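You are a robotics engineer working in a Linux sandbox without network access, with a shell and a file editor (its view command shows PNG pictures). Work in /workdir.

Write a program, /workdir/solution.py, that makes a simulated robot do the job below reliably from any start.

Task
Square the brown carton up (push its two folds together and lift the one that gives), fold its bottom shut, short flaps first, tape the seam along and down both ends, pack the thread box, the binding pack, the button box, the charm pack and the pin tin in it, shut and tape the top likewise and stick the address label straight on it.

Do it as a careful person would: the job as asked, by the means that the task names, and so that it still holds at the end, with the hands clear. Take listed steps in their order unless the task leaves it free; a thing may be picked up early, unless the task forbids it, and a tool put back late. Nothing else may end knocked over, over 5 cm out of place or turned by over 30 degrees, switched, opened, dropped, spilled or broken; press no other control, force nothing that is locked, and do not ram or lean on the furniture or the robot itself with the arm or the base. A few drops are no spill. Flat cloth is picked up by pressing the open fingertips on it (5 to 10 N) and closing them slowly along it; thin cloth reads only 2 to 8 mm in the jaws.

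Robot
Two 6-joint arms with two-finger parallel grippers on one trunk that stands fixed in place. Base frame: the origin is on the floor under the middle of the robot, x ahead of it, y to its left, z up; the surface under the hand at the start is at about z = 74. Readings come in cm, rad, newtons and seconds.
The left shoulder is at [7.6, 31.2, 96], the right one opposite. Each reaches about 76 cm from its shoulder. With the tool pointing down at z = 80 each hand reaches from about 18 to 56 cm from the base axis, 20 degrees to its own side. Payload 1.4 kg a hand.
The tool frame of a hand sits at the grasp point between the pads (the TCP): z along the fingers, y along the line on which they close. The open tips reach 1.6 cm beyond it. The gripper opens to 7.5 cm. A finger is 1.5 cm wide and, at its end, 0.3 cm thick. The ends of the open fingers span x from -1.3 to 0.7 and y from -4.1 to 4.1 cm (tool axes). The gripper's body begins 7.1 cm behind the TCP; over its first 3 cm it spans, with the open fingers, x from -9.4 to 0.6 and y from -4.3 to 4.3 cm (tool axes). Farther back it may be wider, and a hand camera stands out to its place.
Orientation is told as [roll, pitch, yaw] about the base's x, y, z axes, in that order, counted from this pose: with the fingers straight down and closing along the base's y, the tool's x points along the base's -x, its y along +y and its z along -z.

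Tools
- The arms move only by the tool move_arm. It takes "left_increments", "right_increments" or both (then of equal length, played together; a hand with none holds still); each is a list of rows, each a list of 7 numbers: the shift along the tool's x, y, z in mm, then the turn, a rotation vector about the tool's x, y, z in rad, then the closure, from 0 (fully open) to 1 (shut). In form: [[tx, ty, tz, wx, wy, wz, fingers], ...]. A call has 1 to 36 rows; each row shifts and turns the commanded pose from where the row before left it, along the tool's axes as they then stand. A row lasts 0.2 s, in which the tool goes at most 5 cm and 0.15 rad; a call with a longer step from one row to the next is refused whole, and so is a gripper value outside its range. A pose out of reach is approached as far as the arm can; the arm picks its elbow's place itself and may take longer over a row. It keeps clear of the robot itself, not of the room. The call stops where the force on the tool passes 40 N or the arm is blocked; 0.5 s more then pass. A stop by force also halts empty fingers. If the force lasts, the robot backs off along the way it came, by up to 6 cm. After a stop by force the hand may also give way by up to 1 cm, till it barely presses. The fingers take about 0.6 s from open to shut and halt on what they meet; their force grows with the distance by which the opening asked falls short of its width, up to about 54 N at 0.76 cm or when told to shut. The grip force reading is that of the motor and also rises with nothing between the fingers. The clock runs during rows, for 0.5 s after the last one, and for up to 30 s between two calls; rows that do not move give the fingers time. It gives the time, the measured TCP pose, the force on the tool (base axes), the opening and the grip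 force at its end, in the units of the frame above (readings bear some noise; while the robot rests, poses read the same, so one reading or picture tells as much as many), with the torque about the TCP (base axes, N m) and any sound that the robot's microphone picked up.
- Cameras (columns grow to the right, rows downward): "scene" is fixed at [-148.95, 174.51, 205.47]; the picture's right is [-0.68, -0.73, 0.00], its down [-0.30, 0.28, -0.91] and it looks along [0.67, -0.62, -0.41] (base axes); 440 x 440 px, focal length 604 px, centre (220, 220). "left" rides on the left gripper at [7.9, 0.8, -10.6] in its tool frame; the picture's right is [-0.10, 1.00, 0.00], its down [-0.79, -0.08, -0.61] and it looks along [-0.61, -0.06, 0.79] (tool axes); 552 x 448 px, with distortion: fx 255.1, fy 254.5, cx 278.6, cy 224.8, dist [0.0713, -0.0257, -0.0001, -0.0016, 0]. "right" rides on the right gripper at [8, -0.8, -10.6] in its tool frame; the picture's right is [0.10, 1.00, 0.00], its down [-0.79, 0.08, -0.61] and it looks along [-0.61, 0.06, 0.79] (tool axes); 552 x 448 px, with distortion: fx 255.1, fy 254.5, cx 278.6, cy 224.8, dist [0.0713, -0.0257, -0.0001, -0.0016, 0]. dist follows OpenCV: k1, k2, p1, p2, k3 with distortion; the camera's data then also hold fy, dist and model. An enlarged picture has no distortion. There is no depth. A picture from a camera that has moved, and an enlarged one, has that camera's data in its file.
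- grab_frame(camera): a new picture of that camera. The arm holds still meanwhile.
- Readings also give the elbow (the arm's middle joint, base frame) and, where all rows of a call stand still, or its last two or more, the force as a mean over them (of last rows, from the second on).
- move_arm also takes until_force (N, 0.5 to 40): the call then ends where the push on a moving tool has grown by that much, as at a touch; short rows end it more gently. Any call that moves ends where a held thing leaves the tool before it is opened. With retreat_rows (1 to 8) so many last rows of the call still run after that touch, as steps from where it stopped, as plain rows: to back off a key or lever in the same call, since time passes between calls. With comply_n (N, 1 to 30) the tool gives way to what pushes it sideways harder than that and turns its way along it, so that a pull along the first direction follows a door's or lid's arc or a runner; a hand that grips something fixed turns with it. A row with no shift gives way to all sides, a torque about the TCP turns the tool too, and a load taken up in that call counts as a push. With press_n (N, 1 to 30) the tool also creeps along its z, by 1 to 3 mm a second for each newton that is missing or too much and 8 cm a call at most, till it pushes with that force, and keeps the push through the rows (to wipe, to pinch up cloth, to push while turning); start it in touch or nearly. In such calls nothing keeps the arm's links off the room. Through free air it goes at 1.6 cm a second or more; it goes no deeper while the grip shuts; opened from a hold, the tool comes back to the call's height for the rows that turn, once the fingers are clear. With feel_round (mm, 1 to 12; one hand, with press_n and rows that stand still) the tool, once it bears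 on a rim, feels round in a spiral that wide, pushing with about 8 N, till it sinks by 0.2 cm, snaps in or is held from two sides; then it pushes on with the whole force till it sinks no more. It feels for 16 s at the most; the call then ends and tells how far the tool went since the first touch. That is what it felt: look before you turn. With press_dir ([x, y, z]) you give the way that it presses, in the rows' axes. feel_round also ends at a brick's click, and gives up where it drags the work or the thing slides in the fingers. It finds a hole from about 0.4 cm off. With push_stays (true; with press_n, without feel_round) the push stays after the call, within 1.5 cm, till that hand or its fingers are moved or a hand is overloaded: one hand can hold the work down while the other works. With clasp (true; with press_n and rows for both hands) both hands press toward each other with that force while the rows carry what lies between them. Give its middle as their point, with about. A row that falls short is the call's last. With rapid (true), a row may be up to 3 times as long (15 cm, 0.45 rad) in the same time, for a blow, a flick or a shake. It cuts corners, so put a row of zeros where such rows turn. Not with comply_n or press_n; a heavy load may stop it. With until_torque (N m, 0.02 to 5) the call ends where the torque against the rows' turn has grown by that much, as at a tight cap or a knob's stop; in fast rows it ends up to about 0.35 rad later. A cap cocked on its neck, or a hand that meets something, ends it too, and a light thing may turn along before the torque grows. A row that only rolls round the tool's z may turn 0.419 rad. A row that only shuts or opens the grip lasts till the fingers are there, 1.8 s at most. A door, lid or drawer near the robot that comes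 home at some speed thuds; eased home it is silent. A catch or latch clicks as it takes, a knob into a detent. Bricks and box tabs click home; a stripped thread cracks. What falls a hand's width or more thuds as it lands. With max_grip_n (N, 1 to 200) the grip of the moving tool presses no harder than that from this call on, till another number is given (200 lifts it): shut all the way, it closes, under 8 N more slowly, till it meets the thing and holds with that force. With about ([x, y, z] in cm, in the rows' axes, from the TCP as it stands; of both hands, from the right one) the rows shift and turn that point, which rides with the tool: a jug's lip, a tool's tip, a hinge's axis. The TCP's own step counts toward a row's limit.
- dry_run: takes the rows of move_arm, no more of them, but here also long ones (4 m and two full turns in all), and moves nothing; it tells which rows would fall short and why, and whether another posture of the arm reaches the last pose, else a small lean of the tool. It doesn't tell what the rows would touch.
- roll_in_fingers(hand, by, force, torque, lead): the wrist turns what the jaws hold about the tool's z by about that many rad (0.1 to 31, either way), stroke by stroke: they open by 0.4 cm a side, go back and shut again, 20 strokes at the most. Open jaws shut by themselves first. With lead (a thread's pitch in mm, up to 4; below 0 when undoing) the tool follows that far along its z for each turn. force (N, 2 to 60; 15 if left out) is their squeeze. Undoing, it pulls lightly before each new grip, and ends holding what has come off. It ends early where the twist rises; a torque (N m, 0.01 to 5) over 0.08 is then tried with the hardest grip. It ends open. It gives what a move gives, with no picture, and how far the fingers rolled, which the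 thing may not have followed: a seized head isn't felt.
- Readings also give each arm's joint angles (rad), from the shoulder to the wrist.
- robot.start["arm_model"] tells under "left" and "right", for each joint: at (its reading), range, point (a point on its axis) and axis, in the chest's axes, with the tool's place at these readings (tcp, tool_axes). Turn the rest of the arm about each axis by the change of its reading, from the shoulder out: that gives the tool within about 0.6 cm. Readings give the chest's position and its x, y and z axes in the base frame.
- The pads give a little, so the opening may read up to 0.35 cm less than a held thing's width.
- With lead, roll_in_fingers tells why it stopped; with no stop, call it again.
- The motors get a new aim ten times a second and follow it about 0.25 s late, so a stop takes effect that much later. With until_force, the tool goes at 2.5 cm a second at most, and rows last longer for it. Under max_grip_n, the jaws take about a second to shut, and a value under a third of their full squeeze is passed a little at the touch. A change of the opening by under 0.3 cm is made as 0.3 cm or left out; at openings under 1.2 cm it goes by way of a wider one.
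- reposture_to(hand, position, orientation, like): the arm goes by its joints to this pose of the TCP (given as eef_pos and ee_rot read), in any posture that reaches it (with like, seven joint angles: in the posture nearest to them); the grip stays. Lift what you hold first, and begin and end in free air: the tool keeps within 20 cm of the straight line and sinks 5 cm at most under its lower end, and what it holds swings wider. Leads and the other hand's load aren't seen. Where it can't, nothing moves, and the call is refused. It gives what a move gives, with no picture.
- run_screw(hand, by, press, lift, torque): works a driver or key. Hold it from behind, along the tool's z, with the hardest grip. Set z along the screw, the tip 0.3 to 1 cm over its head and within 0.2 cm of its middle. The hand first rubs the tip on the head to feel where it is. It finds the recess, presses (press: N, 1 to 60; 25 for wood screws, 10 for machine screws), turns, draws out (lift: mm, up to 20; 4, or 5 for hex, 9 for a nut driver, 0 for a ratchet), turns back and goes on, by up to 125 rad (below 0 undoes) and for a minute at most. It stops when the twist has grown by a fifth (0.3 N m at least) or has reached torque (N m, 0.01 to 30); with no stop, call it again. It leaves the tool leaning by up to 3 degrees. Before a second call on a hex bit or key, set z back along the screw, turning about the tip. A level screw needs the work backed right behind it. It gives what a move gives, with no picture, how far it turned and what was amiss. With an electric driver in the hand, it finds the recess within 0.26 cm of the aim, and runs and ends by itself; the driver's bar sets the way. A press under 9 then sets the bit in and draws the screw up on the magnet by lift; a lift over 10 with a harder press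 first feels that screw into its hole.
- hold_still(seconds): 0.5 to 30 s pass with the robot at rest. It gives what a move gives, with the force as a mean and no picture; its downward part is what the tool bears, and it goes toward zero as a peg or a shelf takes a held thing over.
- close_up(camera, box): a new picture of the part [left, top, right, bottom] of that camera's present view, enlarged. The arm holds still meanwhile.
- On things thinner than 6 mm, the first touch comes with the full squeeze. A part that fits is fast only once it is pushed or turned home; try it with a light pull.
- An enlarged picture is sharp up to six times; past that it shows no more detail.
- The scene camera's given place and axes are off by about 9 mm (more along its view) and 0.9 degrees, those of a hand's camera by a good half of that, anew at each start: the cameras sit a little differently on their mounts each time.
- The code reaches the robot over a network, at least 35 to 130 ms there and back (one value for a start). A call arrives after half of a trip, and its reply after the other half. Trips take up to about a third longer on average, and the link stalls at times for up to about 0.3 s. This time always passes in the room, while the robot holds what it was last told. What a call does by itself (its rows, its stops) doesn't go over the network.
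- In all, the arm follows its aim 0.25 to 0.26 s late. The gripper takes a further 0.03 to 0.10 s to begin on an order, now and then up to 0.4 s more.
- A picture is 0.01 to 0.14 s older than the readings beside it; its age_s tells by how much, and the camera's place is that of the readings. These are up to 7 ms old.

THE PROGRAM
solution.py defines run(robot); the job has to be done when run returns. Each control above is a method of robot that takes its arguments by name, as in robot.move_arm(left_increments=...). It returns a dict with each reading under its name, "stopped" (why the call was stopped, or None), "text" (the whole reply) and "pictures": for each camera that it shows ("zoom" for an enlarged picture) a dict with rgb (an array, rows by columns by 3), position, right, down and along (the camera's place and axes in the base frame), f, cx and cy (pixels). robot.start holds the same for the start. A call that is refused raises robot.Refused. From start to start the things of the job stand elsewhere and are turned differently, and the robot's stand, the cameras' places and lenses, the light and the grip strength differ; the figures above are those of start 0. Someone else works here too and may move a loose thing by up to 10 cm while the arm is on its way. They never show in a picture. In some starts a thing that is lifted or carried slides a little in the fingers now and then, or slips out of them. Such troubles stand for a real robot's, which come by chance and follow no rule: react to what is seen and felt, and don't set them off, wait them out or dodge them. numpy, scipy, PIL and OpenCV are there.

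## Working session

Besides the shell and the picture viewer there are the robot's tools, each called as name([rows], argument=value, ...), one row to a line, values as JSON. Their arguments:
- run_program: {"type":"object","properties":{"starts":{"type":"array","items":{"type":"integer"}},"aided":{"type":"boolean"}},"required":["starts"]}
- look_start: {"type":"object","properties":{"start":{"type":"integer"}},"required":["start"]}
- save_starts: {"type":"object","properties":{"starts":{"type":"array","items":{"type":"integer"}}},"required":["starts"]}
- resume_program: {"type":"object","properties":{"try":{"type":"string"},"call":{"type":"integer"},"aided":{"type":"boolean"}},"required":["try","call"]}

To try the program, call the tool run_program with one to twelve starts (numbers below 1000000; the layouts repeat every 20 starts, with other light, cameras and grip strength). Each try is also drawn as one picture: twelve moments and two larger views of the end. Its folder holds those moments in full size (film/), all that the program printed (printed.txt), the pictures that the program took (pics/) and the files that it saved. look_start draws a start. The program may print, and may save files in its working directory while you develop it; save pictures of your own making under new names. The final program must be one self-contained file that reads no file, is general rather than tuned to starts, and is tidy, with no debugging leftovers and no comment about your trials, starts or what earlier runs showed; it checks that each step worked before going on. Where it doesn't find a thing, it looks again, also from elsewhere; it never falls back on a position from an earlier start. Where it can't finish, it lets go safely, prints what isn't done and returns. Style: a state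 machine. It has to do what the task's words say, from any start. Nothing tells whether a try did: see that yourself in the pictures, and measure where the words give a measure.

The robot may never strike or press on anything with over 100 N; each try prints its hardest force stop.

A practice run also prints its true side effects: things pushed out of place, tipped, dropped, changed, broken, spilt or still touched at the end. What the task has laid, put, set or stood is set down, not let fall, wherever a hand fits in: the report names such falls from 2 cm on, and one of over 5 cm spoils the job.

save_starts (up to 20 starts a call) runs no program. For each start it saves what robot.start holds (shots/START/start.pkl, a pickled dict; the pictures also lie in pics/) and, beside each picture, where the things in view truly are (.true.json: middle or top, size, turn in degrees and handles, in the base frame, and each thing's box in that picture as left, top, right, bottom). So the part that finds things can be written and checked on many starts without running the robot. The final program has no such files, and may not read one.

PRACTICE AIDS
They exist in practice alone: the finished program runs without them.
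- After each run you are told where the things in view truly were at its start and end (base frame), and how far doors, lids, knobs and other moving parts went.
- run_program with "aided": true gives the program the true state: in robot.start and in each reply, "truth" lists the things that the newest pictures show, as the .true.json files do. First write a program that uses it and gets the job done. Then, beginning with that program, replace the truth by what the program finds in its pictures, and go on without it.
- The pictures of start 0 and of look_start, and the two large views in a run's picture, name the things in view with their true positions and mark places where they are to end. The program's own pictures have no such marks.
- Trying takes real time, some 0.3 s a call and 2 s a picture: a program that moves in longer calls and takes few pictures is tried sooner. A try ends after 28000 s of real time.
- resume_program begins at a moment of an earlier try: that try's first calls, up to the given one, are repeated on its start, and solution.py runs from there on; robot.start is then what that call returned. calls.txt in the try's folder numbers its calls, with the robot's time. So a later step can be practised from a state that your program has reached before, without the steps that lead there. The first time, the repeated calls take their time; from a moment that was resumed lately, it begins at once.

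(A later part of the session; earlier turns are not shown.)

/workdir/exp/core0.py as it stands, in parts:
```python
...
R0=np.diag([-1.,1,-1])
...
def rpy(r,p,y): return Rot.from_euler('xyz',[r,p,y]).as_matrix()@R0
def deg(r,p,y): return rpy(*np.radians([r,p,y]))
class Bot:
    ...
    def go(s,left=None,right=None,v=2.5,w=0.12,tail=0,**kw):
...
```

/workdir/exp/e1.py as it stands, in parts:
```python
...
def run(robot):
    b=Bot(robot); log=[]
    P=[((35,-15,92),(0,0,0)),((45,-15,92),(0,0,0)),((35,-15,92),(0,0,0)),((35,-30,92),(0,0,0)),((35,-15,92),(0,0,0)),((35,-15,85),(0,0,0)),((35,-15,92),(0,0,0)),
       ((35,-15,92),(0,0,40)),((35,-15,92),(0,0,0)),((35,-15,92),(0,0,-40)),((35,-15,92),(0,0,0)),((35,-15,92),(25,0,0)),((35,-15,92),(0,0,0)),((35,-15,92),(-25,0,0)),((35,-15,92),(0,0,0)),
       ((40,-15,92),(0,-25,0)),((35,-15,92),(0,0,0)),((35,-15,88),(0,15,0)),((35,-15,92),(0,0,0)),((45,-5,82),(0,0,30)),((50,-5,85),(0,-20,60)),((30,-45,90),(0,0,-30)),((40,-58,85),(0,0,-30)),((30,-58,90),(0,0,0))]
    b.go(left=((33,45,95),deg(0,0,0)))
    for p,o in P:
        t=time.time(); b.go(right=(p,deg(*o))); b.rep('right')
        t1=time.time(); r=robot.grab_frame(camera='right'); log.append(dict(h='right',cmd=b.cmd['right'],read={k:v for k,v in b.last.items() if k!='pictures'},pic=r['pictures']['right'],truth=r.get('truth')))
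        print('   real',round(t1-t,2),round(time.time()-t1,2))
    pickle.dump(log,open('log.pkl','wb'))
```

View /workdir/v/a.png

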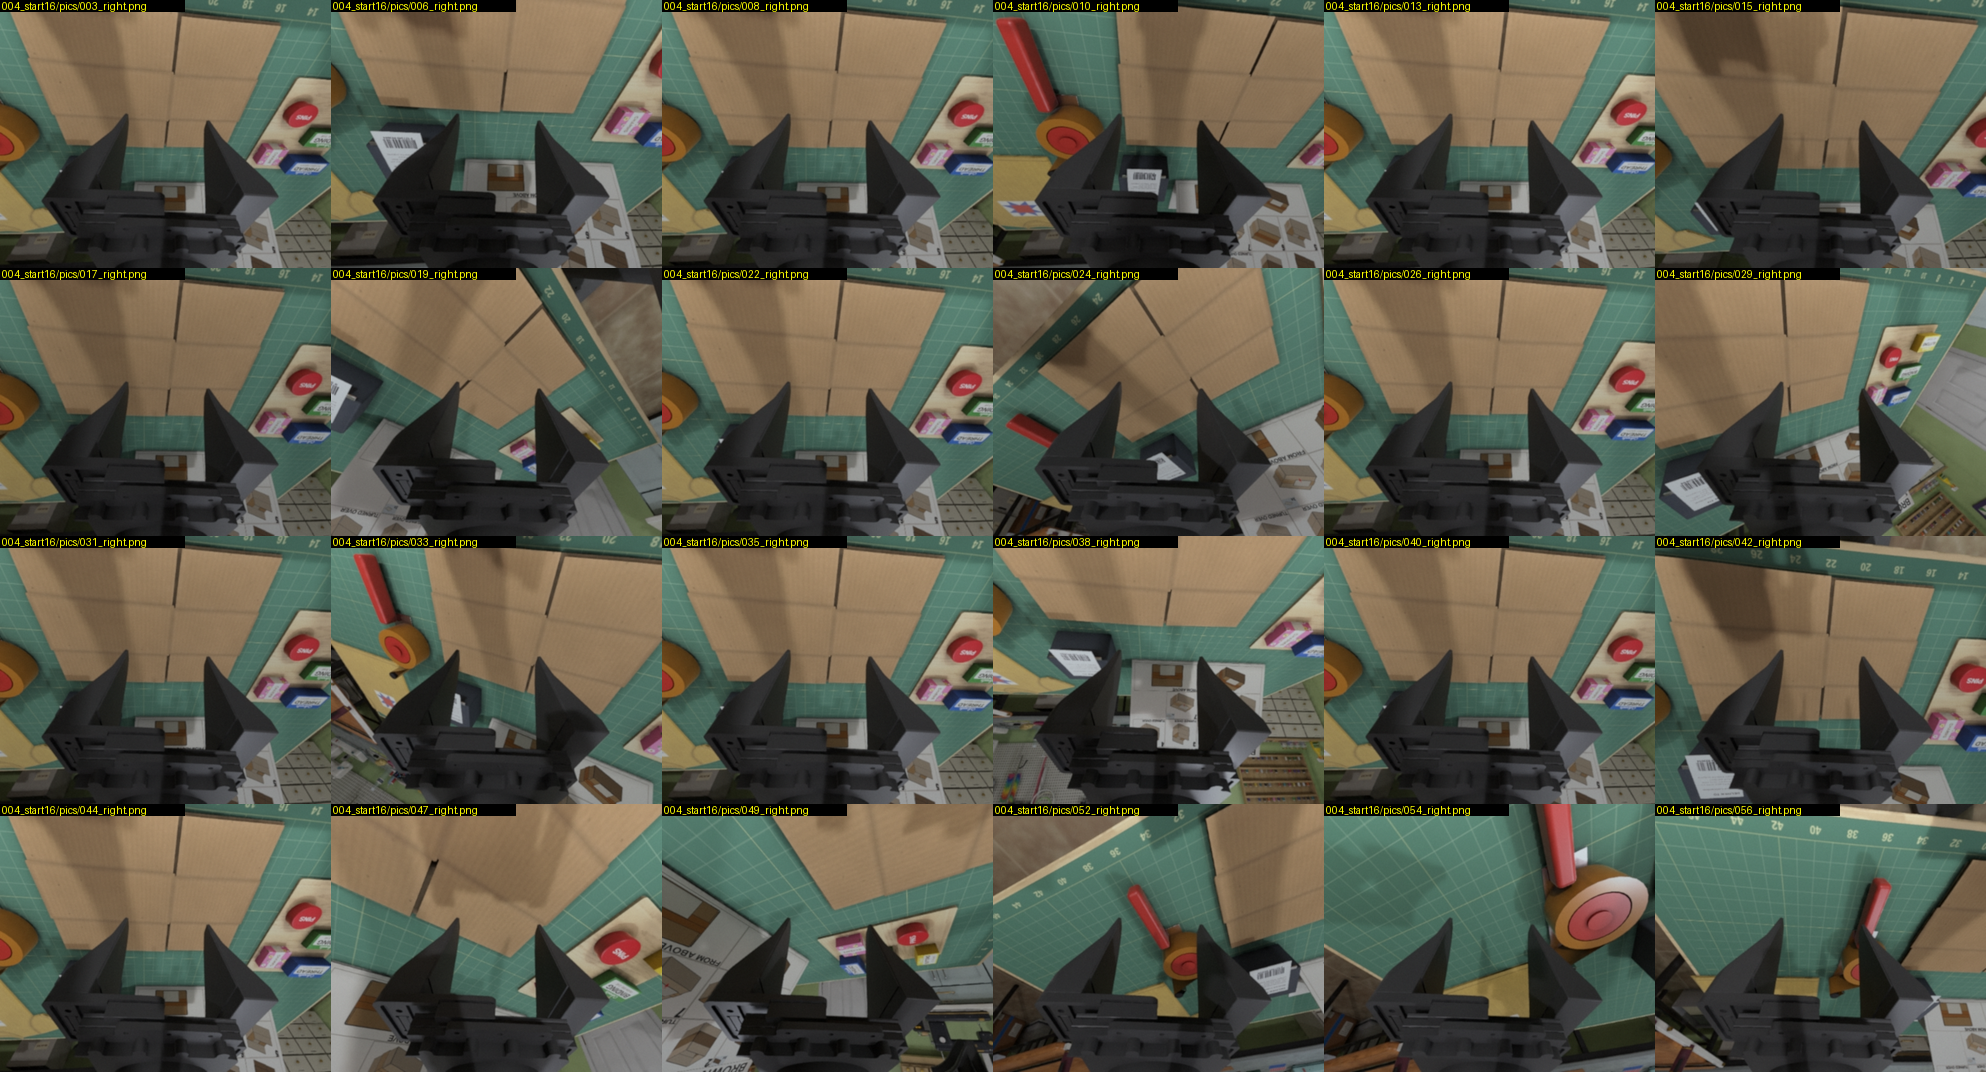

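```bash
cd /workdir; cat > tools/ortho.py <<'E'
import numpy as np,cv2,pickle,sys
def axes(p): return np.array([p['right'],p['down'],p['along']],float)
def project(p,X):
    d=(np.asarray(X,float)-p['position'])@axes(p).T
    z=np.maximum(d[...,2],1e-3); x=d[...,0]/z;y=d[...,1]/z
    if 'dist' in p:
        k1,k2,p1,p2,k3=p['dist'];r2=np.minimum(x*x+y*y,2.5);g=1+k1*r2+k2*r2*r2
        x,y=x*g+2*p1*x*y+p2*(r2+2*x*x),y*g+p1*(r2+2*y*y)+2*p2*x*y
    return np.stack([p['cx']+p['f']*x,p['cy']+p.get('fy',p['f'])*y],-1)
def ortho(p,z=74,x0=15,x1=85,y0=-75,y1=45,s=8):
    xs=x1-np.arange(int((x1-x0)*s))/s; ys=y1-np.arange(int((y1-y0)*s))/s
    X=np.stack(np.broadcast_arrays(xs[:,None],ys[None,:],z),-1)
    uv=project(p,X).astype(np.float32)
    return cv2.remap(p['rgb'],uv[...,0],uv[...,1],cv2.INTER_LINEAR)
E
python3 - <<'E'
import sys;sys.path.insert(0,'tools')
from ortho import *
from PIL import Image
L=pickle.load(open('runs/004_start16/log.pkl','rb'))
ims=[]
for i in (0,3,7,9,17,21):
    im=ortho(L[i]['pic'],y0=-65,y1=35,x1=75,x0=15).copy()
    P=np.array([[26.4,3],[52.6,3],[52.6,-36],[26.4,-36]])
    cv2.polylines(im,[np.int32(np.c_[(35-P[:,1])*8,(75-P[:,0])*8])],True,(255,0,255),1)
    ims.append(im)
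Image.fromarray(np.vstack([np.hstack(ims[i:i+2]) for i in(0,2,4)])).save('v/b.png')
E
```

```text
(no output)
```

View /workdir/v/b.png

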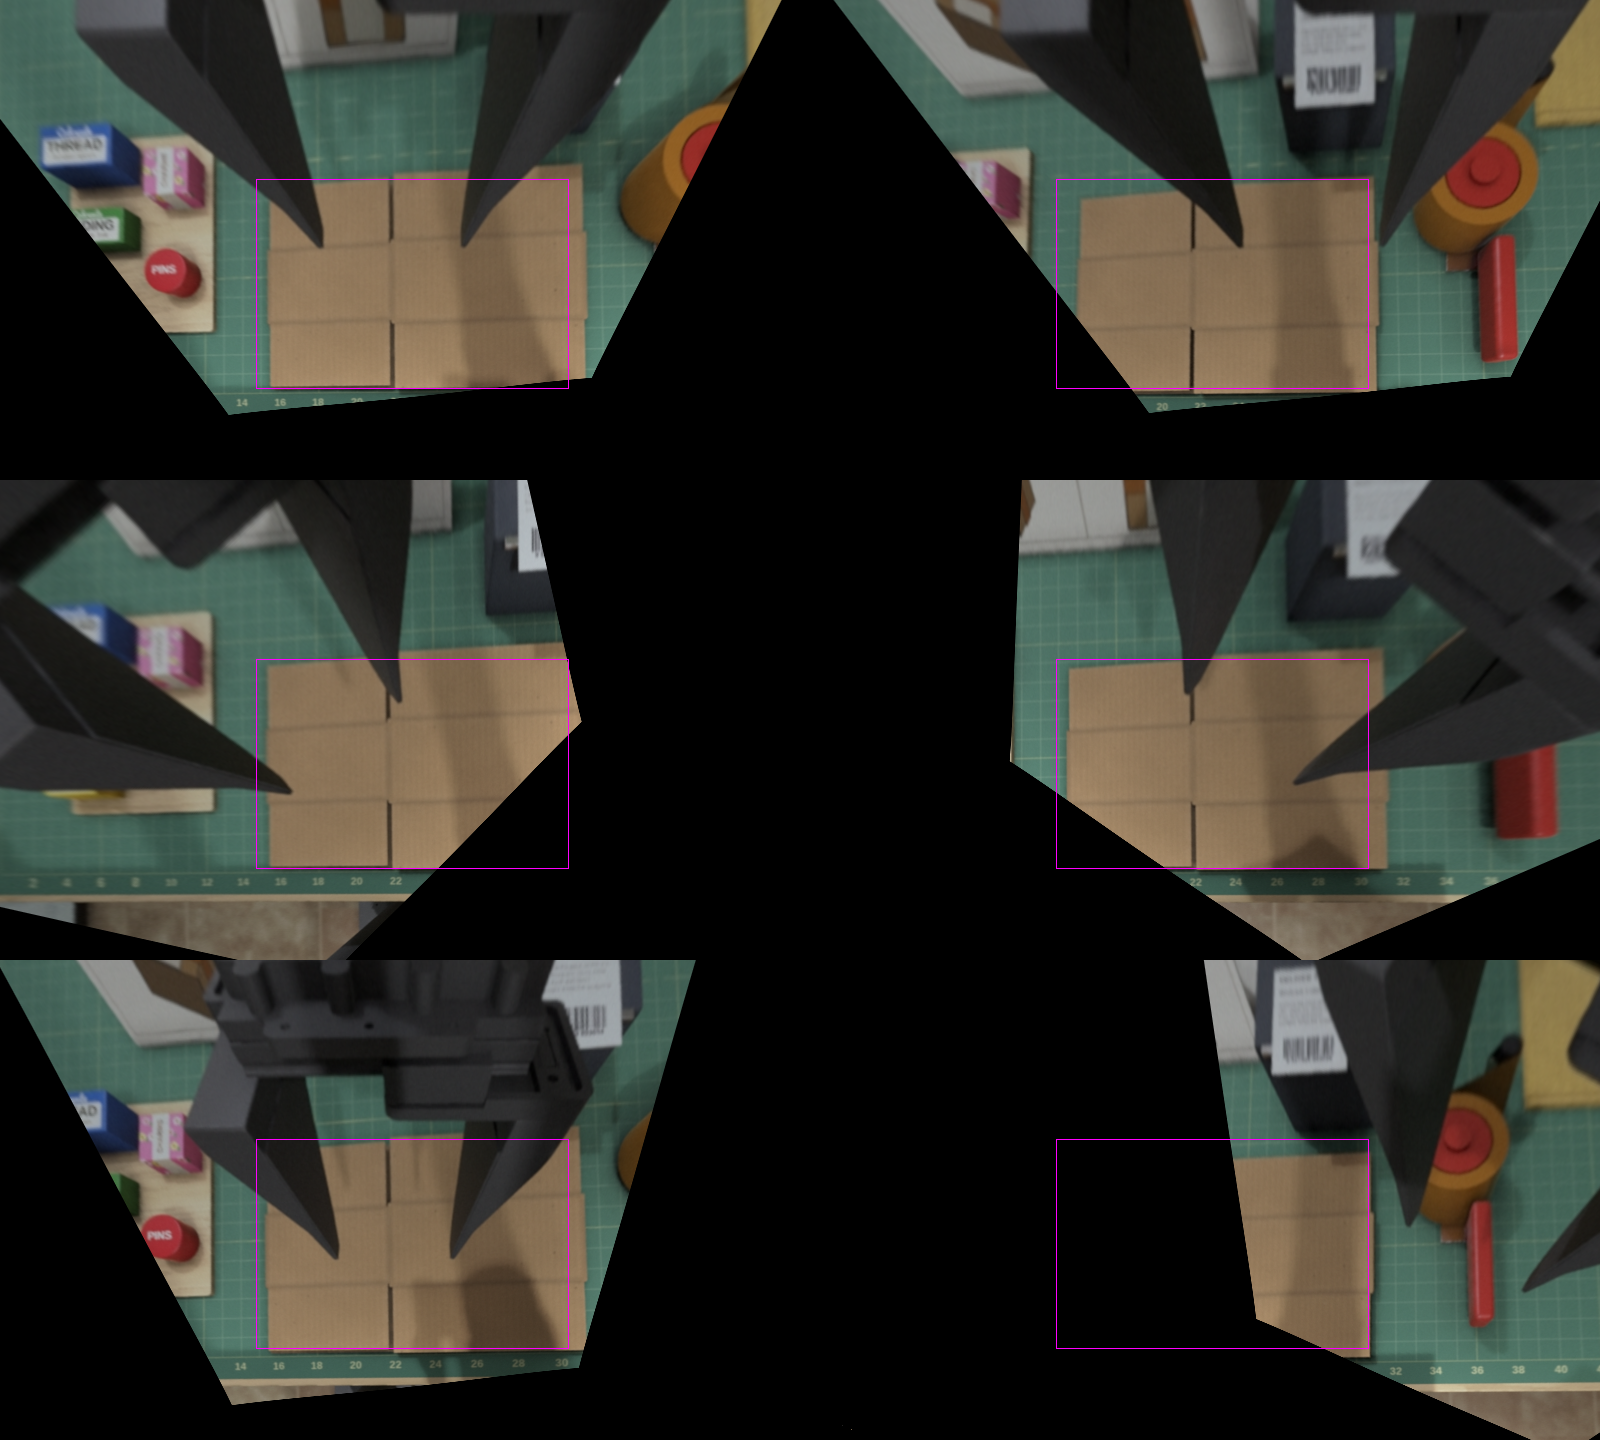

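```bash
cd /workdir; python3 - <<'E'
import sys;sys.path.insert(0,'tools')
from ortho import *
from PIL import Image
from scipy import ndimage as ni
L=pickle.load(open('runs/004_start16/log.pkl','rb'))
ims=[L[23]['pic']['rgb'],pickle.load(open('shots/4/start.pkl','rb'))['pictures']['left']['rgb'],pickle.load(open('shots/7/start.pkl','rb'))['pictures']['right']['rgb']]
out=[]
for im in ims:
    g=np.log(im.astype(float)[...,0]+im[...,1]+10)
    s=1.2
    a=ni.gaussian_filter(g,s,order=(0,2));b=ni.gaussian_filter(g,s,order=(1,1));c=ni.gaussian_filter(g,s,order=(2,0))
    lam=-((a+c)/2-np.sqrt(((a-c)/2)**2+b*b))
    out.append(np.vstack([im[:340],np.repeat(np.clip(lam*255/0.03,0,255).astype(np.uint8)[:340,:,None],3,2)]))
Image.fromarray(np.hstack(out)).resize((1988,816)).save('v/b.png')
E
```

```text
(no output)
```

View /workdir/v/b.png

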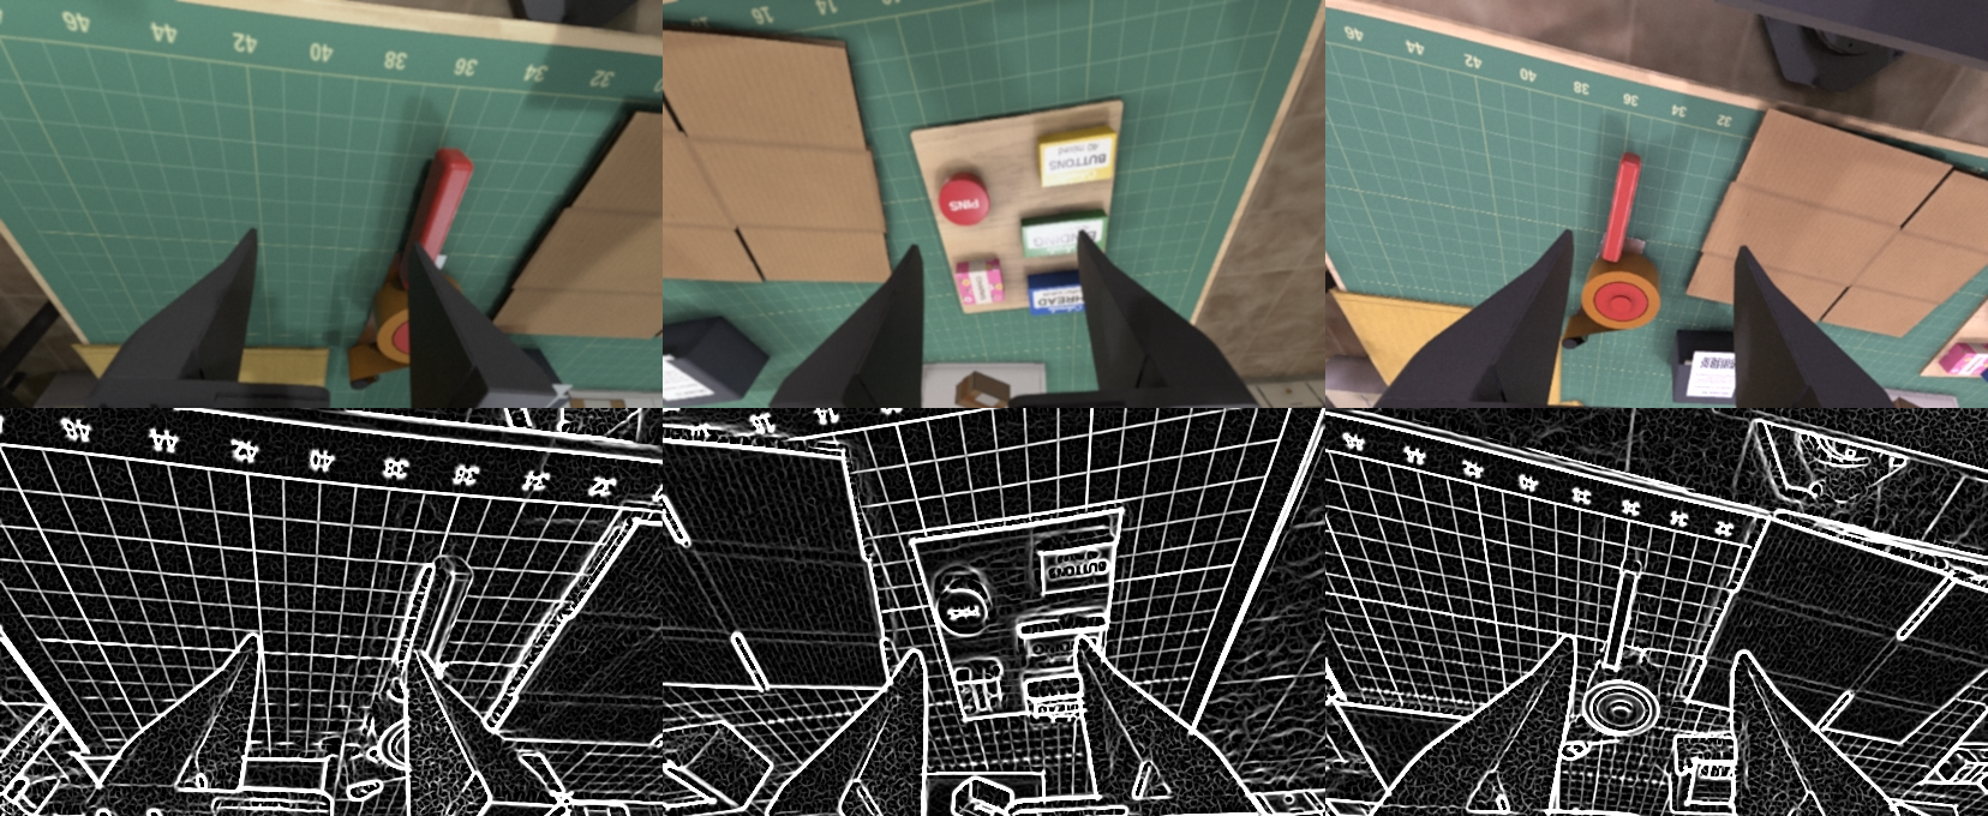

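```bash
cd /workdir; cat > exp/grid0.py <<'E'
import numpy as np,cv2
from scipy import ndimage as ni
from scipy.spatial.transform import Rotation as Rot
def rv(w): return Rot.from_rotvec(w).as_matrix()
def lg(R): return Rot.from_matrix(R).as_rotvec()
def axes(p):
    u,_,vt=np.linalg.svd(np.array([p['right'],p['down'],p['along']],float).T); return u@vt
def rays(p,uv):
    K=np.array([[p['f'],0,p['cx']],[0,p.get('fy',p['f']),p['cy']],[0,0,1]])
    xy=cv2.undistortPointsIter(np.asarray(uv,float).reshape(-1,1,2)+OFF,K,np.array(p.get('dist',np.zeros(5)),float),None,None,(3,20,1e-6))[:,0]
    return np.c_[xy,np.ones(len(xy))]
OFF=0.5
def matmask(rgb):
    f=cv2.GaussianBlur(rgb.astype(np.float32),(0,0),1.5)+4
    r,g,b=f[...,0],f[...,1],f[...,2]
    m=(g>1.12*r)&(b>0.62*g)&(b<1.1*g)&(g>25)
    m=cv2.morphologyEx(m.astype(np.uint8),cv2.MORPH_CLOSE,np.ones((5,5),np.uint8))
    return cv2.erode(m,np.ones((7,7),np.uint8),borderValue=0)>0
def ridges(p):
    im=p['rgb'];g=np.log(im[...,0].astype(float)+im[...,1]+10);s=1.3
    d=lambda o:ni.gaussian_filter(g,s,order=o)
    gx,gy,a,b,c=d((0,1)),d((1,0)),d((0,2)),d((1,1)),d((2,0))
    root=np.hypot((a-c)/2,b);lam=root-(a+c)/2;oth=root+(a+c)/2
    th=0.5*np.arctan2(2*b,a-c);tx,ty=np.cos(th),np.sin(th);nx,ny=-ty,tx
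    t=(gx*nx+gy*ny)/np.maximum(lam,1e-9)
    m=matmask(im)&(lam>0.007)&(np.abs(t)<0.55)&(np.abs(oth)<0.35*lam)
    v,u=np.nonzero(m);uv=np.c_[u+(t*nx)[m],v+(t*ny)[m]];T=np.c_[tx[m],ty[m]]
    if len(uv)<50: return None
    r=rays(p,uv);r2=rays(p,uv+T)
    return r,r2-r,lam[m],uv
def fit(p,S=(2.4,2.4),yaw=None):
    q=ridges(p)
    if q is None: return None
    r,t,lam,uv=q;R=axes(p);C=np.array(p['position'],float)
    w=r@R.T;ok=(w[:,2]<-0.35*np.linalg.norm(w,axis=1));r,t,lam,uv=r[ok],t[ok],lam[ok],uv[ok]
    if len(r)<100: return None
    n=np.cross(r,t);n/=np.linalg.norm(n,axis=1)[:,None]
    if yaw is None:
        N=n@R.T;ang=np.arctan2(N[:,0],-N[:,1]);yaw=np.angle(np.exp(4j*ang).sum())/4
    R=rv([0,0,-yaw])@R
    for sc in(0.15,0.1,0.06,0.05,0.04,0.04):
        N=n@R.T;k=(np.abs(N[:,1])<np.abs(N[:,0])).astype(int);E=np.eye(3)[k];e=(N*E).sum(1)
        J=np.cross(N,E);W=1/(1+(e/sc)**2)**2
        R=rv(-np.linalg.solve(J.T@(J*W[:,None])+0.5*np.eye(3),J.T@(W*e)))@R
    ok=np.abs(e)<0.12;r,k,uv,lam,n=r[ok],1-k[ok],uv[ok],lam[ok],n[ok]
    S=np.array(S);sp=S[k];i=np.arange(len(r))
    w=r@R.T;u=w[i,k]/-w[:,2]
    hs=C[2]-74+np.arange(-3,3,0.05)
    wt=1/(1+(np.linalg.norm(w,axis=1)/w[:,2])**4)
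    Z=np.exp(2j*np.pi*hs[:,None]*(u/sp)[None])*wt
    Z=np.stack([Z[:,k==j].sum(1) for j in(0,1)],1);b=np.abs(Z).sum(1).argmax()
    c=np.r_[-np.angle(Z[b])/2/np.pi*S,hs[b]]
    for sc in(3,2,1.5,1,1,.7,.5,.5,.5):
        w=r@R.T;u=w[i,k]/-w[:,2];x=c[k]+c[2]*u;e=x-np.round(x/sp)*sp
        E=np.eye(3)[k];G=c[2]*(E+u[:,None]*[0,0,1])/-w[:,2:3]
        px=np.linalg.norm((G@R)[:,:2],axis=1)/p['f']
        J=np.c_[E[:,:2],u,np.cross(w,G)]/px[:,None];e=e/px
        W=(sp/px>7)/(1+(e/sc)**2)**2
        H=J.T@(J*W[:,None]);d=-np.linalg.solve(H+1e-3*np.eye(6),J.T@(W*e));c=c+d[:3];R=rv(d[3:])@R
    good=(np.abs(e)<0.7)&(sp/px>7)
    return dict(R=R,c=c,yaw=yaw,n=[int((good&(k==j)).sum()) for j in(0,1)],frac=good.sum()/max(1,(sp/px>7).sum()),rms=np.sqrt((e[good]**2).mean()),H=H,uv=uv[good],k=k[good],x=x[good],lam=lam[good])
E
python3 - <<'E'
import sys,pickle,time;sys.path.insert(0,'exp')
from grid0 import *
np.set_printoptions(precision=2,suppress=True,linewidth=200)
L=pickle.load(open('runs/004_start16/log.pkl','rb'))
for S in((2.4,2.4),(2.36,2.4),(2.44,2.4),(2.48,2.4),(2.52,2.4)):
    o=[fit(L[i]['pic'],S,0) for i in(7,21,22,23)]
    print(S,[(round(f['frac'],2),round(f['rms'],3)) for f in o])
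t=time.time()
for i,l in enumerate(L):
    p=l['pic'];f=fit(p,(2.4,2.4),0)
    if f is None: print(i,None);continue
    print(i,f['n'],round(f['frac'],2),round(f['rms'],2),'dR',np.degrees(lg(f['R']@axes(p).T)),'dz',round(f['c'][2]+74-p['position'][2],2),'ph',(p['position'][:2]-f['c'][:2])%2.4)
print(time.time()-t)
E
```

```text
(2.4, 2.4) [(np.float64(0.86), np.float64(0.269)), (np.float64(0.94), np.float64(0.267)), (np.float64(0.94), np.float64(0.303)), (np.float64(0.94), np.float64(0.296))]
(2.36, 2.4) [(np.float64(0.71), np.float64(0.324)), (np.float64(0.76), np.float64(0.32)), (np.float64(0.67), np.float64(0.396)), (np.float64(0.75), np.float64(0.362))]
(2.44, 2.4) [(np.float64(0.79), np.float64(0.319)), (np.float64(0.78), np.float64(0.337)), (np.float64(0.67), np.float64(0.381)), (np.float64(0.8), np.float64(0.36))]
(2.48, 2.4) [(np.float64(0.61), np.float64(0.351)), (np.float64(0.64), np.float64(0.327)), (np.float64(0.59), np.float64(0.365)), (np.float64(0.53), np.float64(0.364))]
(2.52, 2.4) [(np.float64(0.45), np.float64(0.366)), (np.float64(0.55), np.float64(0.29)), (np.float64(0.55), np.float64(0.365)), (np.float64(0.54), np.float64(0.338))]
0 [1172, 1251] 0.86 0.33 dR [ 2.73 -0.5  -0.56] dz -1.18 ph [2.37 1.2 ]
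1 [1258, 1543] 0.87 0.27 dR [ 2.75 -0.58 -0.58] dz -1.2 ph [0.46 1.33]
2 [1188, 1255] 0.86 0.33 dR [ 2.67 -0.44 -0.83] dz -1.18 ph [2.31 1.33]
3 [1383, 1222] 0.91 0.31 dR [ 2.84 -1.92 -0.61] dz -1.57 ph [0.15 0.49]
4 [1131, 1309] 0.87 0.33 dR [ 2.78 -0.62 -0.81] dz -1.19 ph [2.31 1.33]
5 [844, 836] 0.86 0.34 dR [ 2.7  -0.54 -0.7 ] dz -0.82 ph [2.27 1.37]
6 [1169, 1227] 0.86 0.34 dR [ 2.7  -0.52 -0.81] dz -1.19 ph [2.3  1.31]
7 [994, 761] 0.86 0.27 dR [ 2.83 -0.03 -0.82] dz -1.45 ph [2.38 1.14]
8 [1155, 1274] 0.85 0.33 dR [ 2.71 -0.48 -0.55] dz -1.16 ph [2.36 1.23]
9 [661, 657] 0.45 0.37 dR [ 0.73  0.19 -0.34] dz 0.21 ph [2.13 0.68]
10 [1145, 1308] 0.88 0.34 dR [ 2.74 -0.52 -0.83] dz -1.16 ph [2.31 1.34]
11 [1061, 846] 0.88 0.29 dR [ 2.61 -1.   -0.57] dz -1.17 ph [0.   1.21]
12 [1105, 1200] 0.84 0.31 dR [ 2.74 -0.51 -0.79] dz -1.17 ph [2.32 1.29]
13 [377, 301] 0.24 0.36 dR [ 0.61  0.39 -1.62] dz -0.5 ph [1.92 2.37]
14 [1172, 1231] 0.86 0.32 dR [ 2.68 -0.46 -0.62] dz -1.17 ph [2.39 1.23]
15 [724, 948] 0.86 0.29 dR [ 2.61 -0.15  0.33] dz -0.97 ph [0.19 1.4 ]
16 [1157, 1219] 0.86 0.33 dR [ 2.73 -0.55 -0.54] dz -1.18 ph [2.39 1.26]
17 [1173, 1212] 0.78 0.31 dR [ 2.64 -0.93 -1.18] dz -1.15 ph [2.37 1.23]
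18 [1161, 1250] 0.86 0.33 dR [ 2.77 -0.48 -0.79] dz -1.17 ph [2.33 1.32]
19 [1325, 1173] 0.84 0.28 dR [ 2.72  0.06 -0.81] dz -0.92 ph [0.37 1.93]
20 [1861, 1114] 0.85 0.3 dR [2.62 0.09 0.12] dz -1.08 ph [0.8  1.68]
21 [1971, 1906] 0.94 0.27 dR [ 2.09 -3.22 -0.54] dz -1.51 ph [2.25 2.17]
22 [2874, 3096] 0.94 0.3 dR [ 2.05 -3.11 -0.57] dz -1.38 ph [0.48 1.57]
23 [2905, 2800] 0.94 0.3 dR [ 2.18 -3.34 -0.59] dz -1.96 ph [2.35 1.44]
1.1153810024261475
```

```bash
cd /workdir; cat > exp/kin0.py <<'E'
LIM=np.array([[-2.583,3.019],[-1.536,2.059],[0.035,3.054],[-1.536,1.536],[0.035,3.107],[-2.059,2.059]])
def Ry(a): c,s=np.cos(a),np.sin(a); return np.array([[c,0,s],[0,1,0],[-s,0,c]])
def Rz(a): c,s=np.cos(a),np.sin(a); return np.array([[c,-s,0],[s,c,0],[0,0,1]])
def Rx(a): c,s=np.cos(a),np.sin(a); return np.array([[1,0,0],[0,c,-s],[0,s,c]])
class Kin:
    def __init__(s,model,chest=(0,0,96.)):
        k=[0,1,3,4,5,6]
        s.at=np.array(model['at'])[k];s.P=np.array(model['point'])[k]+chest;A=np.array(model['axis'])[k];s.A=A/np.linalg.norm(A,axis=1)[:,None]
        s.tcp=np.array(model['tcp'])+chest;u,_,vt=np.linalg.svd(np.array(model['tool_axes']).T);s.Rt=u@vt
        s.side=1 if s.P[0,1]>0 else -1
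    def chain(s,q):
        R=np.eye(3);t=np.zeros(3);P=[];A=[]
        for i in range(6):
            P.append(R@s.P[i]+t);A.append(R@s.A[i]);Q=rv(s.A[i]*(q[i]-s.at[i]));t=t+R@(s.P[i]-Q@s.P[i]);R=R@Q
        return R@s.tcp+t,R@s.Rt,np.array(P),np.array(A)
    def fk(s,q): return s.chain(q)[:2]
    def ik(s,p,R):
        W=np.array(p)-R@[4.4,0,16.66]-[6,30*s.side,96];az=np.arctan2(W[1],W[0]);M=Rz(-az)@R;z=M[:,2]
        lean=np.arcsin(np.clip(z[1],-1,1));th=np.arctan2(z[0],z[2])%(2*np.pi)
        if th>1.75*np.pi: th-=2*np.pi
        r=np.hypot(W[0],W[1])-2-7.39*np.sin(th)-0.0*np.cos(th);h=W[2]-7.39*np.cos(th)
        d=np.hypot(r,h);a,b=26.4,25.22;c=(d*d-a*a-b*b)/(2*a*b);over=max(0,abs(c)-1)
        e=np.arccos(np.clip(c,-1,1));q2=np.arctan2(r,h)-np.arctan2(b*np.sin(e),a+b*np.cos(e));q3=e+0.2402
        N=(Ry(th-np.pi)@Rx(lean)@R0).T@M;roll=np.arctan2(N[1,0],N[0,0])
        q=np.array([-s.side*az,q2,q3,th-q2-q3,np.pi/2+s.side*lean,-s.side*roll])
        return q,min(np.min(q-LIM[:,0]),np.min(LIM[:,1]-q))-(1+over if over else 0)
def q6(r,h): return np.array(r[h+'_joint angles'])[[0,1,3,4,5,6]]
E
python3 - <<'E'
exec(open('exp/core0.py').read());exec(open('exp/kin0.py').read())
import pickle
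np.set_printoptions(precision=3)
st=pickle.load(open('shots/16/start.pkl','rb'))
K=Kin(st['arm_model']['right'])
L=pickle.load(open('runs/004_start16/log.pkl','rb'))
for l in L[9:24:2]:
    r=l['read'];q=q6(r,'right');p,R=K.fk(q);pm,Rm=np.array(r['right_eef_pos']),rpy(*r['right_ee_rot'])
    print(p-pm,np.degrees(lg(R@Rm.T)),K.ik(pm,Rm)[0]-q)
K=Kin(st['arm_model']['left']);q=np.array([.3,.5,1.3,1,1.2,.7]);print(K.ik(*K.fk(q)))
E
```

```text
[-0.01  -0.008  0.033] [ 0.045 -0.028 -0.056] [ 0.     0.001 -0.001  0.001  0.001 -0.001]
[0.009 0.036 0.056] [ 0.098 -0.06   0.077] [-0.001  0.001  0.     0.     0.002  0.   ]
[0.019 0.004 0.011] [ 0.098 -0.023 -0.047] [ 0.001  0.001 -0.001  0.002  0.001  0.001]
[0.016 0.004 0.023] [-0.049 -0.051 -0.055] [-0.    -0.     0.     0.    -0.002 -0.001]
[0.052 0.    0.026] [ 0.011 -0.079 -0.082] [ 0.001  0.     0.001  0.001 -0.    -0.001]
[ 0.006 -0.031 -0.026] [-0.013  0.014  0.002] [ 0.001  0.    -0.003  0.002  0.     0.001]
[-0.016  0.035 -0.015] [0.015 0.071 0.002] [-0.001 -0.    -0.002  0.    -0.    -0.001]
[0.04  0.019 0.003] [-0.03  -0.055  0.059] [-0.001  0.001 -0.002  0.002  0.     0.   ]
(array([0.3  , 0.5  , 1.299, 1.001, 1.2  , 0.7  ]), np.float64(0.5352601672849644))
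```

```bash
cd /workdir; cat > exp/e2.py <<'E'
import pickle
def run(robot):
    b=Bot(robot); log=[]; rng=np.random.default_rng(int(robot.start['pictures']['scene']['f']*10)+int(robot.start['left_eef_pos'][0]*100))
    b.go(left=((33,50,96),deg(0,0,0)),right=((33,-50,96),deg(0,0,0)))
    for h,sd in(('right',-1),('left',1)):
        K=Kin(robot.start['arm_model'][h]);n=0
        while n<36:
            p=np.array([rng.uniform(28,54),sd*rng.uniform(-8,62 if sd<0 else 42),rng.uniform(86,102)]);R=deg(rng.uniform(-45,45),rng.uniform(-60,20),rng.uniform(-100,100))
            p0,Rr=b.cmd[h]
            if np.linalg.norm(p-p0)>25 or np.linalg.norm(lg(Rr.T@R))>1.2: continue
            ok=True
            for t in np.linspace(0,1,12):
                pt,Rt=p0+t*(p-p0),Rr@rv(t*lg(Rr.T@R))
                ok&=K.ik(pt,Rt)[1]>0.05 and (pt+Rt@[9,0,-11])[2]>85 and (pt+Rt@[-4.4,0,-20])[0]>22
            cam=p+R@[8,0,-10.6];al=R@[-.3,0,.95]
            hit=cam+al*(cam[2]-74)/max(1e-3,-al[2])
            if not ok or al[2]>-0.6 or not(28<hit[0]<62 and -75<hit[1]<38): continue
            b.go(**{h:(p,R)},v=3.5,w=0.14);n+=1
            if b.last['stopped']: break
            r=robot.grab_frame(camera=h); log.append(dict(h=h,cmd=b.cmd[h],read={k:v for k,v in b.last.items() if k!='pictures'},pic=r['pictures'][h],truth=r.get('truth')))
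        b.go(**{h:((33,50*sd,96),deg(0,0,0))})
    pickle.dump(dict(log=log,model=robot.start['arm_model']),open('log.pkl','wb'))
E
cat exp/core0.py exp/kin0.py exp/e2.py > solution.py
```

```text
(no output)
```

run_program(starts=[16,0,4], aided=true)

```text
start 16: the program ran to its end; ended at 158 s after 147 calls; force stops 0; side effects: none; picture: runs/005_start16/film.png
truly, at the start (base frame, cm): brown carton middle [39.5, -8.5, 74.2], turned -90.0 degrees; thread box middle [56.0, 25.0, 76.1], turned -90.0 degrees; brown carton inside top [35.0, -8.5, 82.3], turned -90.0 degrees; binding pack middle [47.0, 25.0, 75.6], turned -90.0 degrees; button box middle [38.0, 26.0, 75.9], turned -90.0 degrees; charm pack middle [53.0, 14.3, 75.8], turned -90.0 degrees; pin tin middle [41.0, 14.5, 75.7], turned -90.0 degrees; address label middle [59.9, -31.0, 81.5], turned -90.0 degrees; brown carton front bottom flap middle [30.4, -8.5, 74.2], turned to 0.0 degrees (shut 90.0, open 0.0); brown carton left bottom flap middle [30.8, -5.0, 74.8], turned to 0.0 degrees (shut 90.0, open 0.0); brown carton left wall middle [39.5, -5.0, 74.8], turned to 2.0 degrees (shut 90.0, open 0.0); brown carton back bottom flap middle [30.4, -24.5, 75.1], turned to 0.0 degrees (shut 90.0, open 0.0); order board middle [47.0, 20.5, 74.3], turned -90.0 degrees; brown carton back wall middle [39.5, -24.5, 75.1], turned to 178.0 degrees (shut 90.0, open 0.0); brown carton right bottom flap middle [30.8, -28.0, 74.5], turned to -0.0 degrees (shut 90.0, open 0.0); brown carton right wall middle [39.5, -28.0, 74.5], turned to 2.0 degrees (shut 90.0, open 0.0)
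truly, at the end (base frame, cm): brown carton middle [39.5, -8.5, 74.2], turned -90.0 degrees; thread box middle [56.0, 25.0, 76.1], turned -90.0 degrees; brown carton inside top [35.0, -8.5, 82.3], turned -90.0 degrees; binding pack middle [47.0, 25.0, 75.6], turned -90.0 degrees; button box middle [38.0, 26.0, 75.9], turned -90.0 degrees; charm pack middle [53.0, 14.3, 75.8], turned -90.0 degrees; pin tin middle [41.0, 14.5, 75.7], turned -90.0 degrees; address label middle [59.9, -31.0, 81.5], turned -90.0 degrees; red tape gun middle [44.9, -47.0, 76.9], turned 0.0 degrees; brown carton right bottom flap middle [30.8, -28.0, 74.5], turned to -0.0 degrees (shut 90.0, open 0.0); brown carton right wall middle [39.5, -28.0, 74.5], turned to 2.0 degrees (shut 90.0, open 0.0); brown carton back bottom flap middle [30.4, -24.5, 75.1], turned to 0.0 degrees (shut 90.0, open 0.0); brown carton back wall middle [39.5, -24.5, 75.1], turned to 178.0 degrees (shut 90.0, open 0.0); brown carton right top flap middle [48.2, -28.0, 74.5], turned to -0.0 degrees (shut 90.0, open 0.0); brown carton back top flap middle [48.6, -24.5, 75.1], turned to 0.0 degrees (shut 90.0, open 0.0); order board middle [47.0, 20.5, 74.3], turned -90.0 degrees
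truly, parts that move: brown carton front bottom flap turns from 90 (shut) to 0 (open) degrees: 0 at the start, 0 to 0 on the way, 0 at the end; brown carton left bottom flap turns from 90 (shut) to 0 (open) degrees: 0 at the start, 0 to 0 on the way, 0 at the end; brown carton left wall turns from 90 (shut) to 0 (open) degrees: 2 at the start, 2 to 2 on the way, 2 at the end; brown carton back bottom flap turns from 90 (shut) to 0 (open) degrees: 0 at the start, 0 to 0 on the way, 0 at the end; brown carton back wall turns from 90 (shut) to 0 (open) degrees: 178 at the start, 178 to 178 on the way, 178 at the end; brown carton right bottom flap turns from 90 (shut) to 0 (open) degrees: -0 at the start, -0 to -0 on the way, -0 at the end; brown carton right wall turns from 90 (shut) to 0 (open) degrees: 2 at the start, 2 to 2 on the way, 2 at the end; brown carton right top flap turns from 90 (shut) to 0 (open) degrees: -0 at the start, -0 to -0 on the way, -0 at the end

start 0: the program ran to its end; ended at 157 s after 147 calls; force stops 0; side effects: none; picture: runs/005_start0/film.png
truly, at the start (base frame, cm): thread box middle [58.1, 22.6, 76.1], turned -103.0 degrees; brown carton inside top [37.8, -9.6, 82.3], turned -92.0 degrees; binding pack middle [49.4, 24.6, 75.6], turned -103.0 degrees; button box middle [40.9, 27.7, 75.9], turned -103.0 degrees; charm pack middle [52.8, 12.8, 75.8], turned -103.0 degrees; pin tin middle [41.1, 15.8, 75.7], turned -103.0 degrees; address label middle [60.0, -30.3, 81.5], turned -102.0 degrees; red tape gun middle [44.8, -47.2, 76.9], turned 2.0 degrees; brown carton right bottom flap middle [33.0, -29.0, 74.5], turned to -0.0 degrees (shut 90.0, open 0.0); brown carton right wall middle [41.7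, -29.3, 74.5], turned to 2.0 degrees (shut 90.0, open 0.0); brown carton back bottom flap middle [32.7, -25.5, 75.1], turned to 0.0 degrees (shut 90.0, open 0.0); brown carton back wall middle [41.8, -25.7, 75.1], turned to 178.0 degrees (shut 90.0, open 0.0); brown carton back top flap middle [51.0, -26.0, 75.1], turned to 0.0 degrees (shut 90.0, open 0.0); label feeder middle [62.6, -30.8, 77.7], turned -102.0 degrees; order board middle [48.4, 20.2, 74.3], turned -103.0 degrees
truly, at the end (base frame, cm): brown carton middle [42.3, -9.7, 74.2], turned -92.0 degrees; thread box middle [58.1, 22.6, 76.1], turned -103.0 degrees; brown carton inside top [37.8, -9.6, 82.3], turned -92.0 degrees; binding pack middle [49.4, 24.6, 75.6], turned -103.0 degrees; button box middle [40.9, 27.7, 75.9], turned -103.0 degrees; charm pack middle [52.8, 12.8, 75.8], turned -103.0 degrees; pin tin middle [41.1, 15.8, 75.7], turned -103.0 degrees; address label middle [60.0, -30.3, 81.5], turned -102.0 degrees; red tape gun middle [44.8, -47.2, 76.9], turned 2.0 degrees; brown carton right bottom flap middle [33.0, -29.0, 74.5], turned to -0.0 degrees (shut 90.0, open 0.0); brown carton right wall middle [41.7, -29.3, 74.5], turned to 2.0 degrees (shut 90.0, open 0.0); brown carton back bottom flap middle [32.7, -25.5, 75.1], turned to 0.0 degrees (shut 90.0, open 0.0); brown carton back wall middle [41.8, -25.7, 75.1], turned to 178.0 degrees (shut 90.0, open 0.0); brown carton back top flap middle [51.0, -26.0, 75.1], turned to 0.0 degrees (shut 90.0, open 0.0); order board middle [48.4, 20.2, 74.3], turned -103.0 degrees; label feeder middle [62.6, -30.8, 77.7], turned -102.0 degrees
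truly, parts that move: brown carton right bottom flap turns from 90 (shut) to 0 (open) degrees: -0 at the start, -0 to -0 on the way, -0 at the end; brown carton right wall turns from 90 (shut) to 0 (open) degrees: 2 at the start, 2 to 2 on the way, 2 at the end; brown carton back bottom flap turns from 90 (shut) to 0 (open) degrees: 0 at the start, 0 to 0 on the way, 0 at the end; brown carton back wall turns from 90 (shut) to 0 (open) degrees: 178 at the start, 178 to 178 on the way, 178 at the end; brown carton back top flap turns from 90 (shut) to 0 (open) degrees: 0 at the start, 0 to 0 on the way, 0 at the end; brown carton front top flap turns from 90 (shut) to 0 (open) degrees: 0 at the start, 0 to 0 on the way, 0 at the end; brown carton left wall turns from 90 (shut) to 0 (open) degrees: 2 at the start, 2 to 2 on the way, 2 at the end; brown carton left top flap turns from 90 (shut) to 0 (open) degrees: 0 at the start, 0 to 0 on the way, 0 at the end

start 4: the program ran to its end; ended at 149 s after 147 calls; force stops 0; side effects: none; picture: runs/005_start4/film.png
truly, at the start (base frame, cm): brown carton middle [37.5, -6.2, 74.2], turned -102.0 degrees; thread box middle [56.0, 25.0, 76.1], turned -90.0 degrees; brown carton inside top [33.2, -5.2, 82.3], turned -102.0 degrees; binding pack middle [47.0, 25.0, 75.6], turned -90.0 degrees; button box middle [38.0, 26.0, 75.9], turned -90.0 degrees; charm pack middle [53.0, 14.3, 75.8], turned -90.0 degrees; pin tin middle [41.0, 14.5, 75.7], turned -90.0 degrees; address label middle [58.2, -29.9, 81.5], turned -87.0 degrees; brown carton back bottom flap middle [25.3, -19.9, 75.1], turned to 0.0 degrees (shut 90.0, open 0.0); brown carton back wall middle [34.2, -21.8, 75.1], turned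 to 178.0 degrees (shut 90.0, open 0.0); brown carton front bottom flap middle [28.6, -4.3, 74.2], turned to 0.0 degrees (shut 90.0, open 0.0); brown carton left bottom flap middle [29.7, -0.9, 74.8], turned to 0.0 degrees (shut 90.0, open 0.0); brown carton left wall middle [38.2, -2.7, 74.8], turned to 2.0 degrees (shut 90.0, open 0.0); order board middle [47.0, 20.5, 74.3], turned -90.0 degrees; brown carton back top flap middle [43.2, -23.7, 75.1], turned to 0.0 degrees (shut 90.0, open 0.0); brown carton front top flap middle [46.5, -8.0, 74.2], turned to 0.0 degrees (shut 90.0, open 0.0)
truly, at the end (base frame, cm): brown carton middle [37.5, -6.2, 74.2], turned -102.0 degrees; thread box middle [56.0, 25.0, 76.1], turned -90.0 degrees; brown carton inside top [33.2, -5.2, 82.3], turned -102.0 degrees; binding pack middle [47.0, 25.0, 75.6], turned -90.0 degrees; button box middle [38.0, 26.0, 75.9], turned -90.0 degrees; charm pack middle [53.0, 14.3, 75.8], turned -90.0 degrees; pin tin middle [41.0, 14.5, 75.7], turned -90.0 degrees; address label middle [58.2, -29.9, 81.5], turned -87.0 degrees; red tape gun middle [43.4, -46.8, 76.9], turned 8.0 degrees; brown carton right top flap middle [42.1, -27.0, 74.5], turned to -0.0 degrees (shut 90.0, open 0.0); brown carton right wall middle [33.5, -25.3, 74.5], turned to 2.0 degrees (shut 90.0, open 0.0); brown carton back top flap middle [43.2, -23.7, 75.1], turned to 0.0 degrees (shut 90.0, open 0.0); brown carton back wall middle [34.2, -21.8, 75.1], turned to 178.0 degrees (shut 90.0, open 0.0); brown carton right bottom flap middle [25.0, -23.4, 74.5], turned to -0.0 degrees (shut 90.0, open 0.0); brown carton back bottom flap middle [25.3, -19.9, 75.1], turned to 0.0 degrees (shut 90.0, open 0.0); label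 feeder middle [60.8, -29.7, 77.7], turned -87.0 degrees
truly, parts that move: brown carton back bottom flap turns from 90 (shut) to 0 (open) degrees: 0 at the start, 0 to 0 on the way, 0 at the end; brown carton back wall turns from 90 (shut) to 0 (open) degrees: 178 at the start, 178 to 178 on the way, 178 at the end; brown carton front bottom flap turns from 90 (shut) to 0 (open) degrees: 0 at the start, 0 to 0 on the way, 0 at the end; brown carton left bottom flap turns from 90 (shut) to 0 (open) degrees: 0 at the start, 0 to 0 on the way, 0 at the end; brown carton left wall turns from 90 (shut) to 0 (open) degrees: 2 at the start, 2 to 2 on the way, 2 at the end; brown carton back top flap turns from 90 (shut) to 0 (open) degrees: 0 at the start, 0 to 0 on the way, 0 at the end; brown carton front top flap turns from 90 (shut) to 0 (open) degrees: 0 at the start, 0 to 0 on the way, 0 at the end; brown carton left top flap turns from 90 (shut) to 0 (open) degrees: 0 at the start, 0 to 0 on the way, 0 at the end
```

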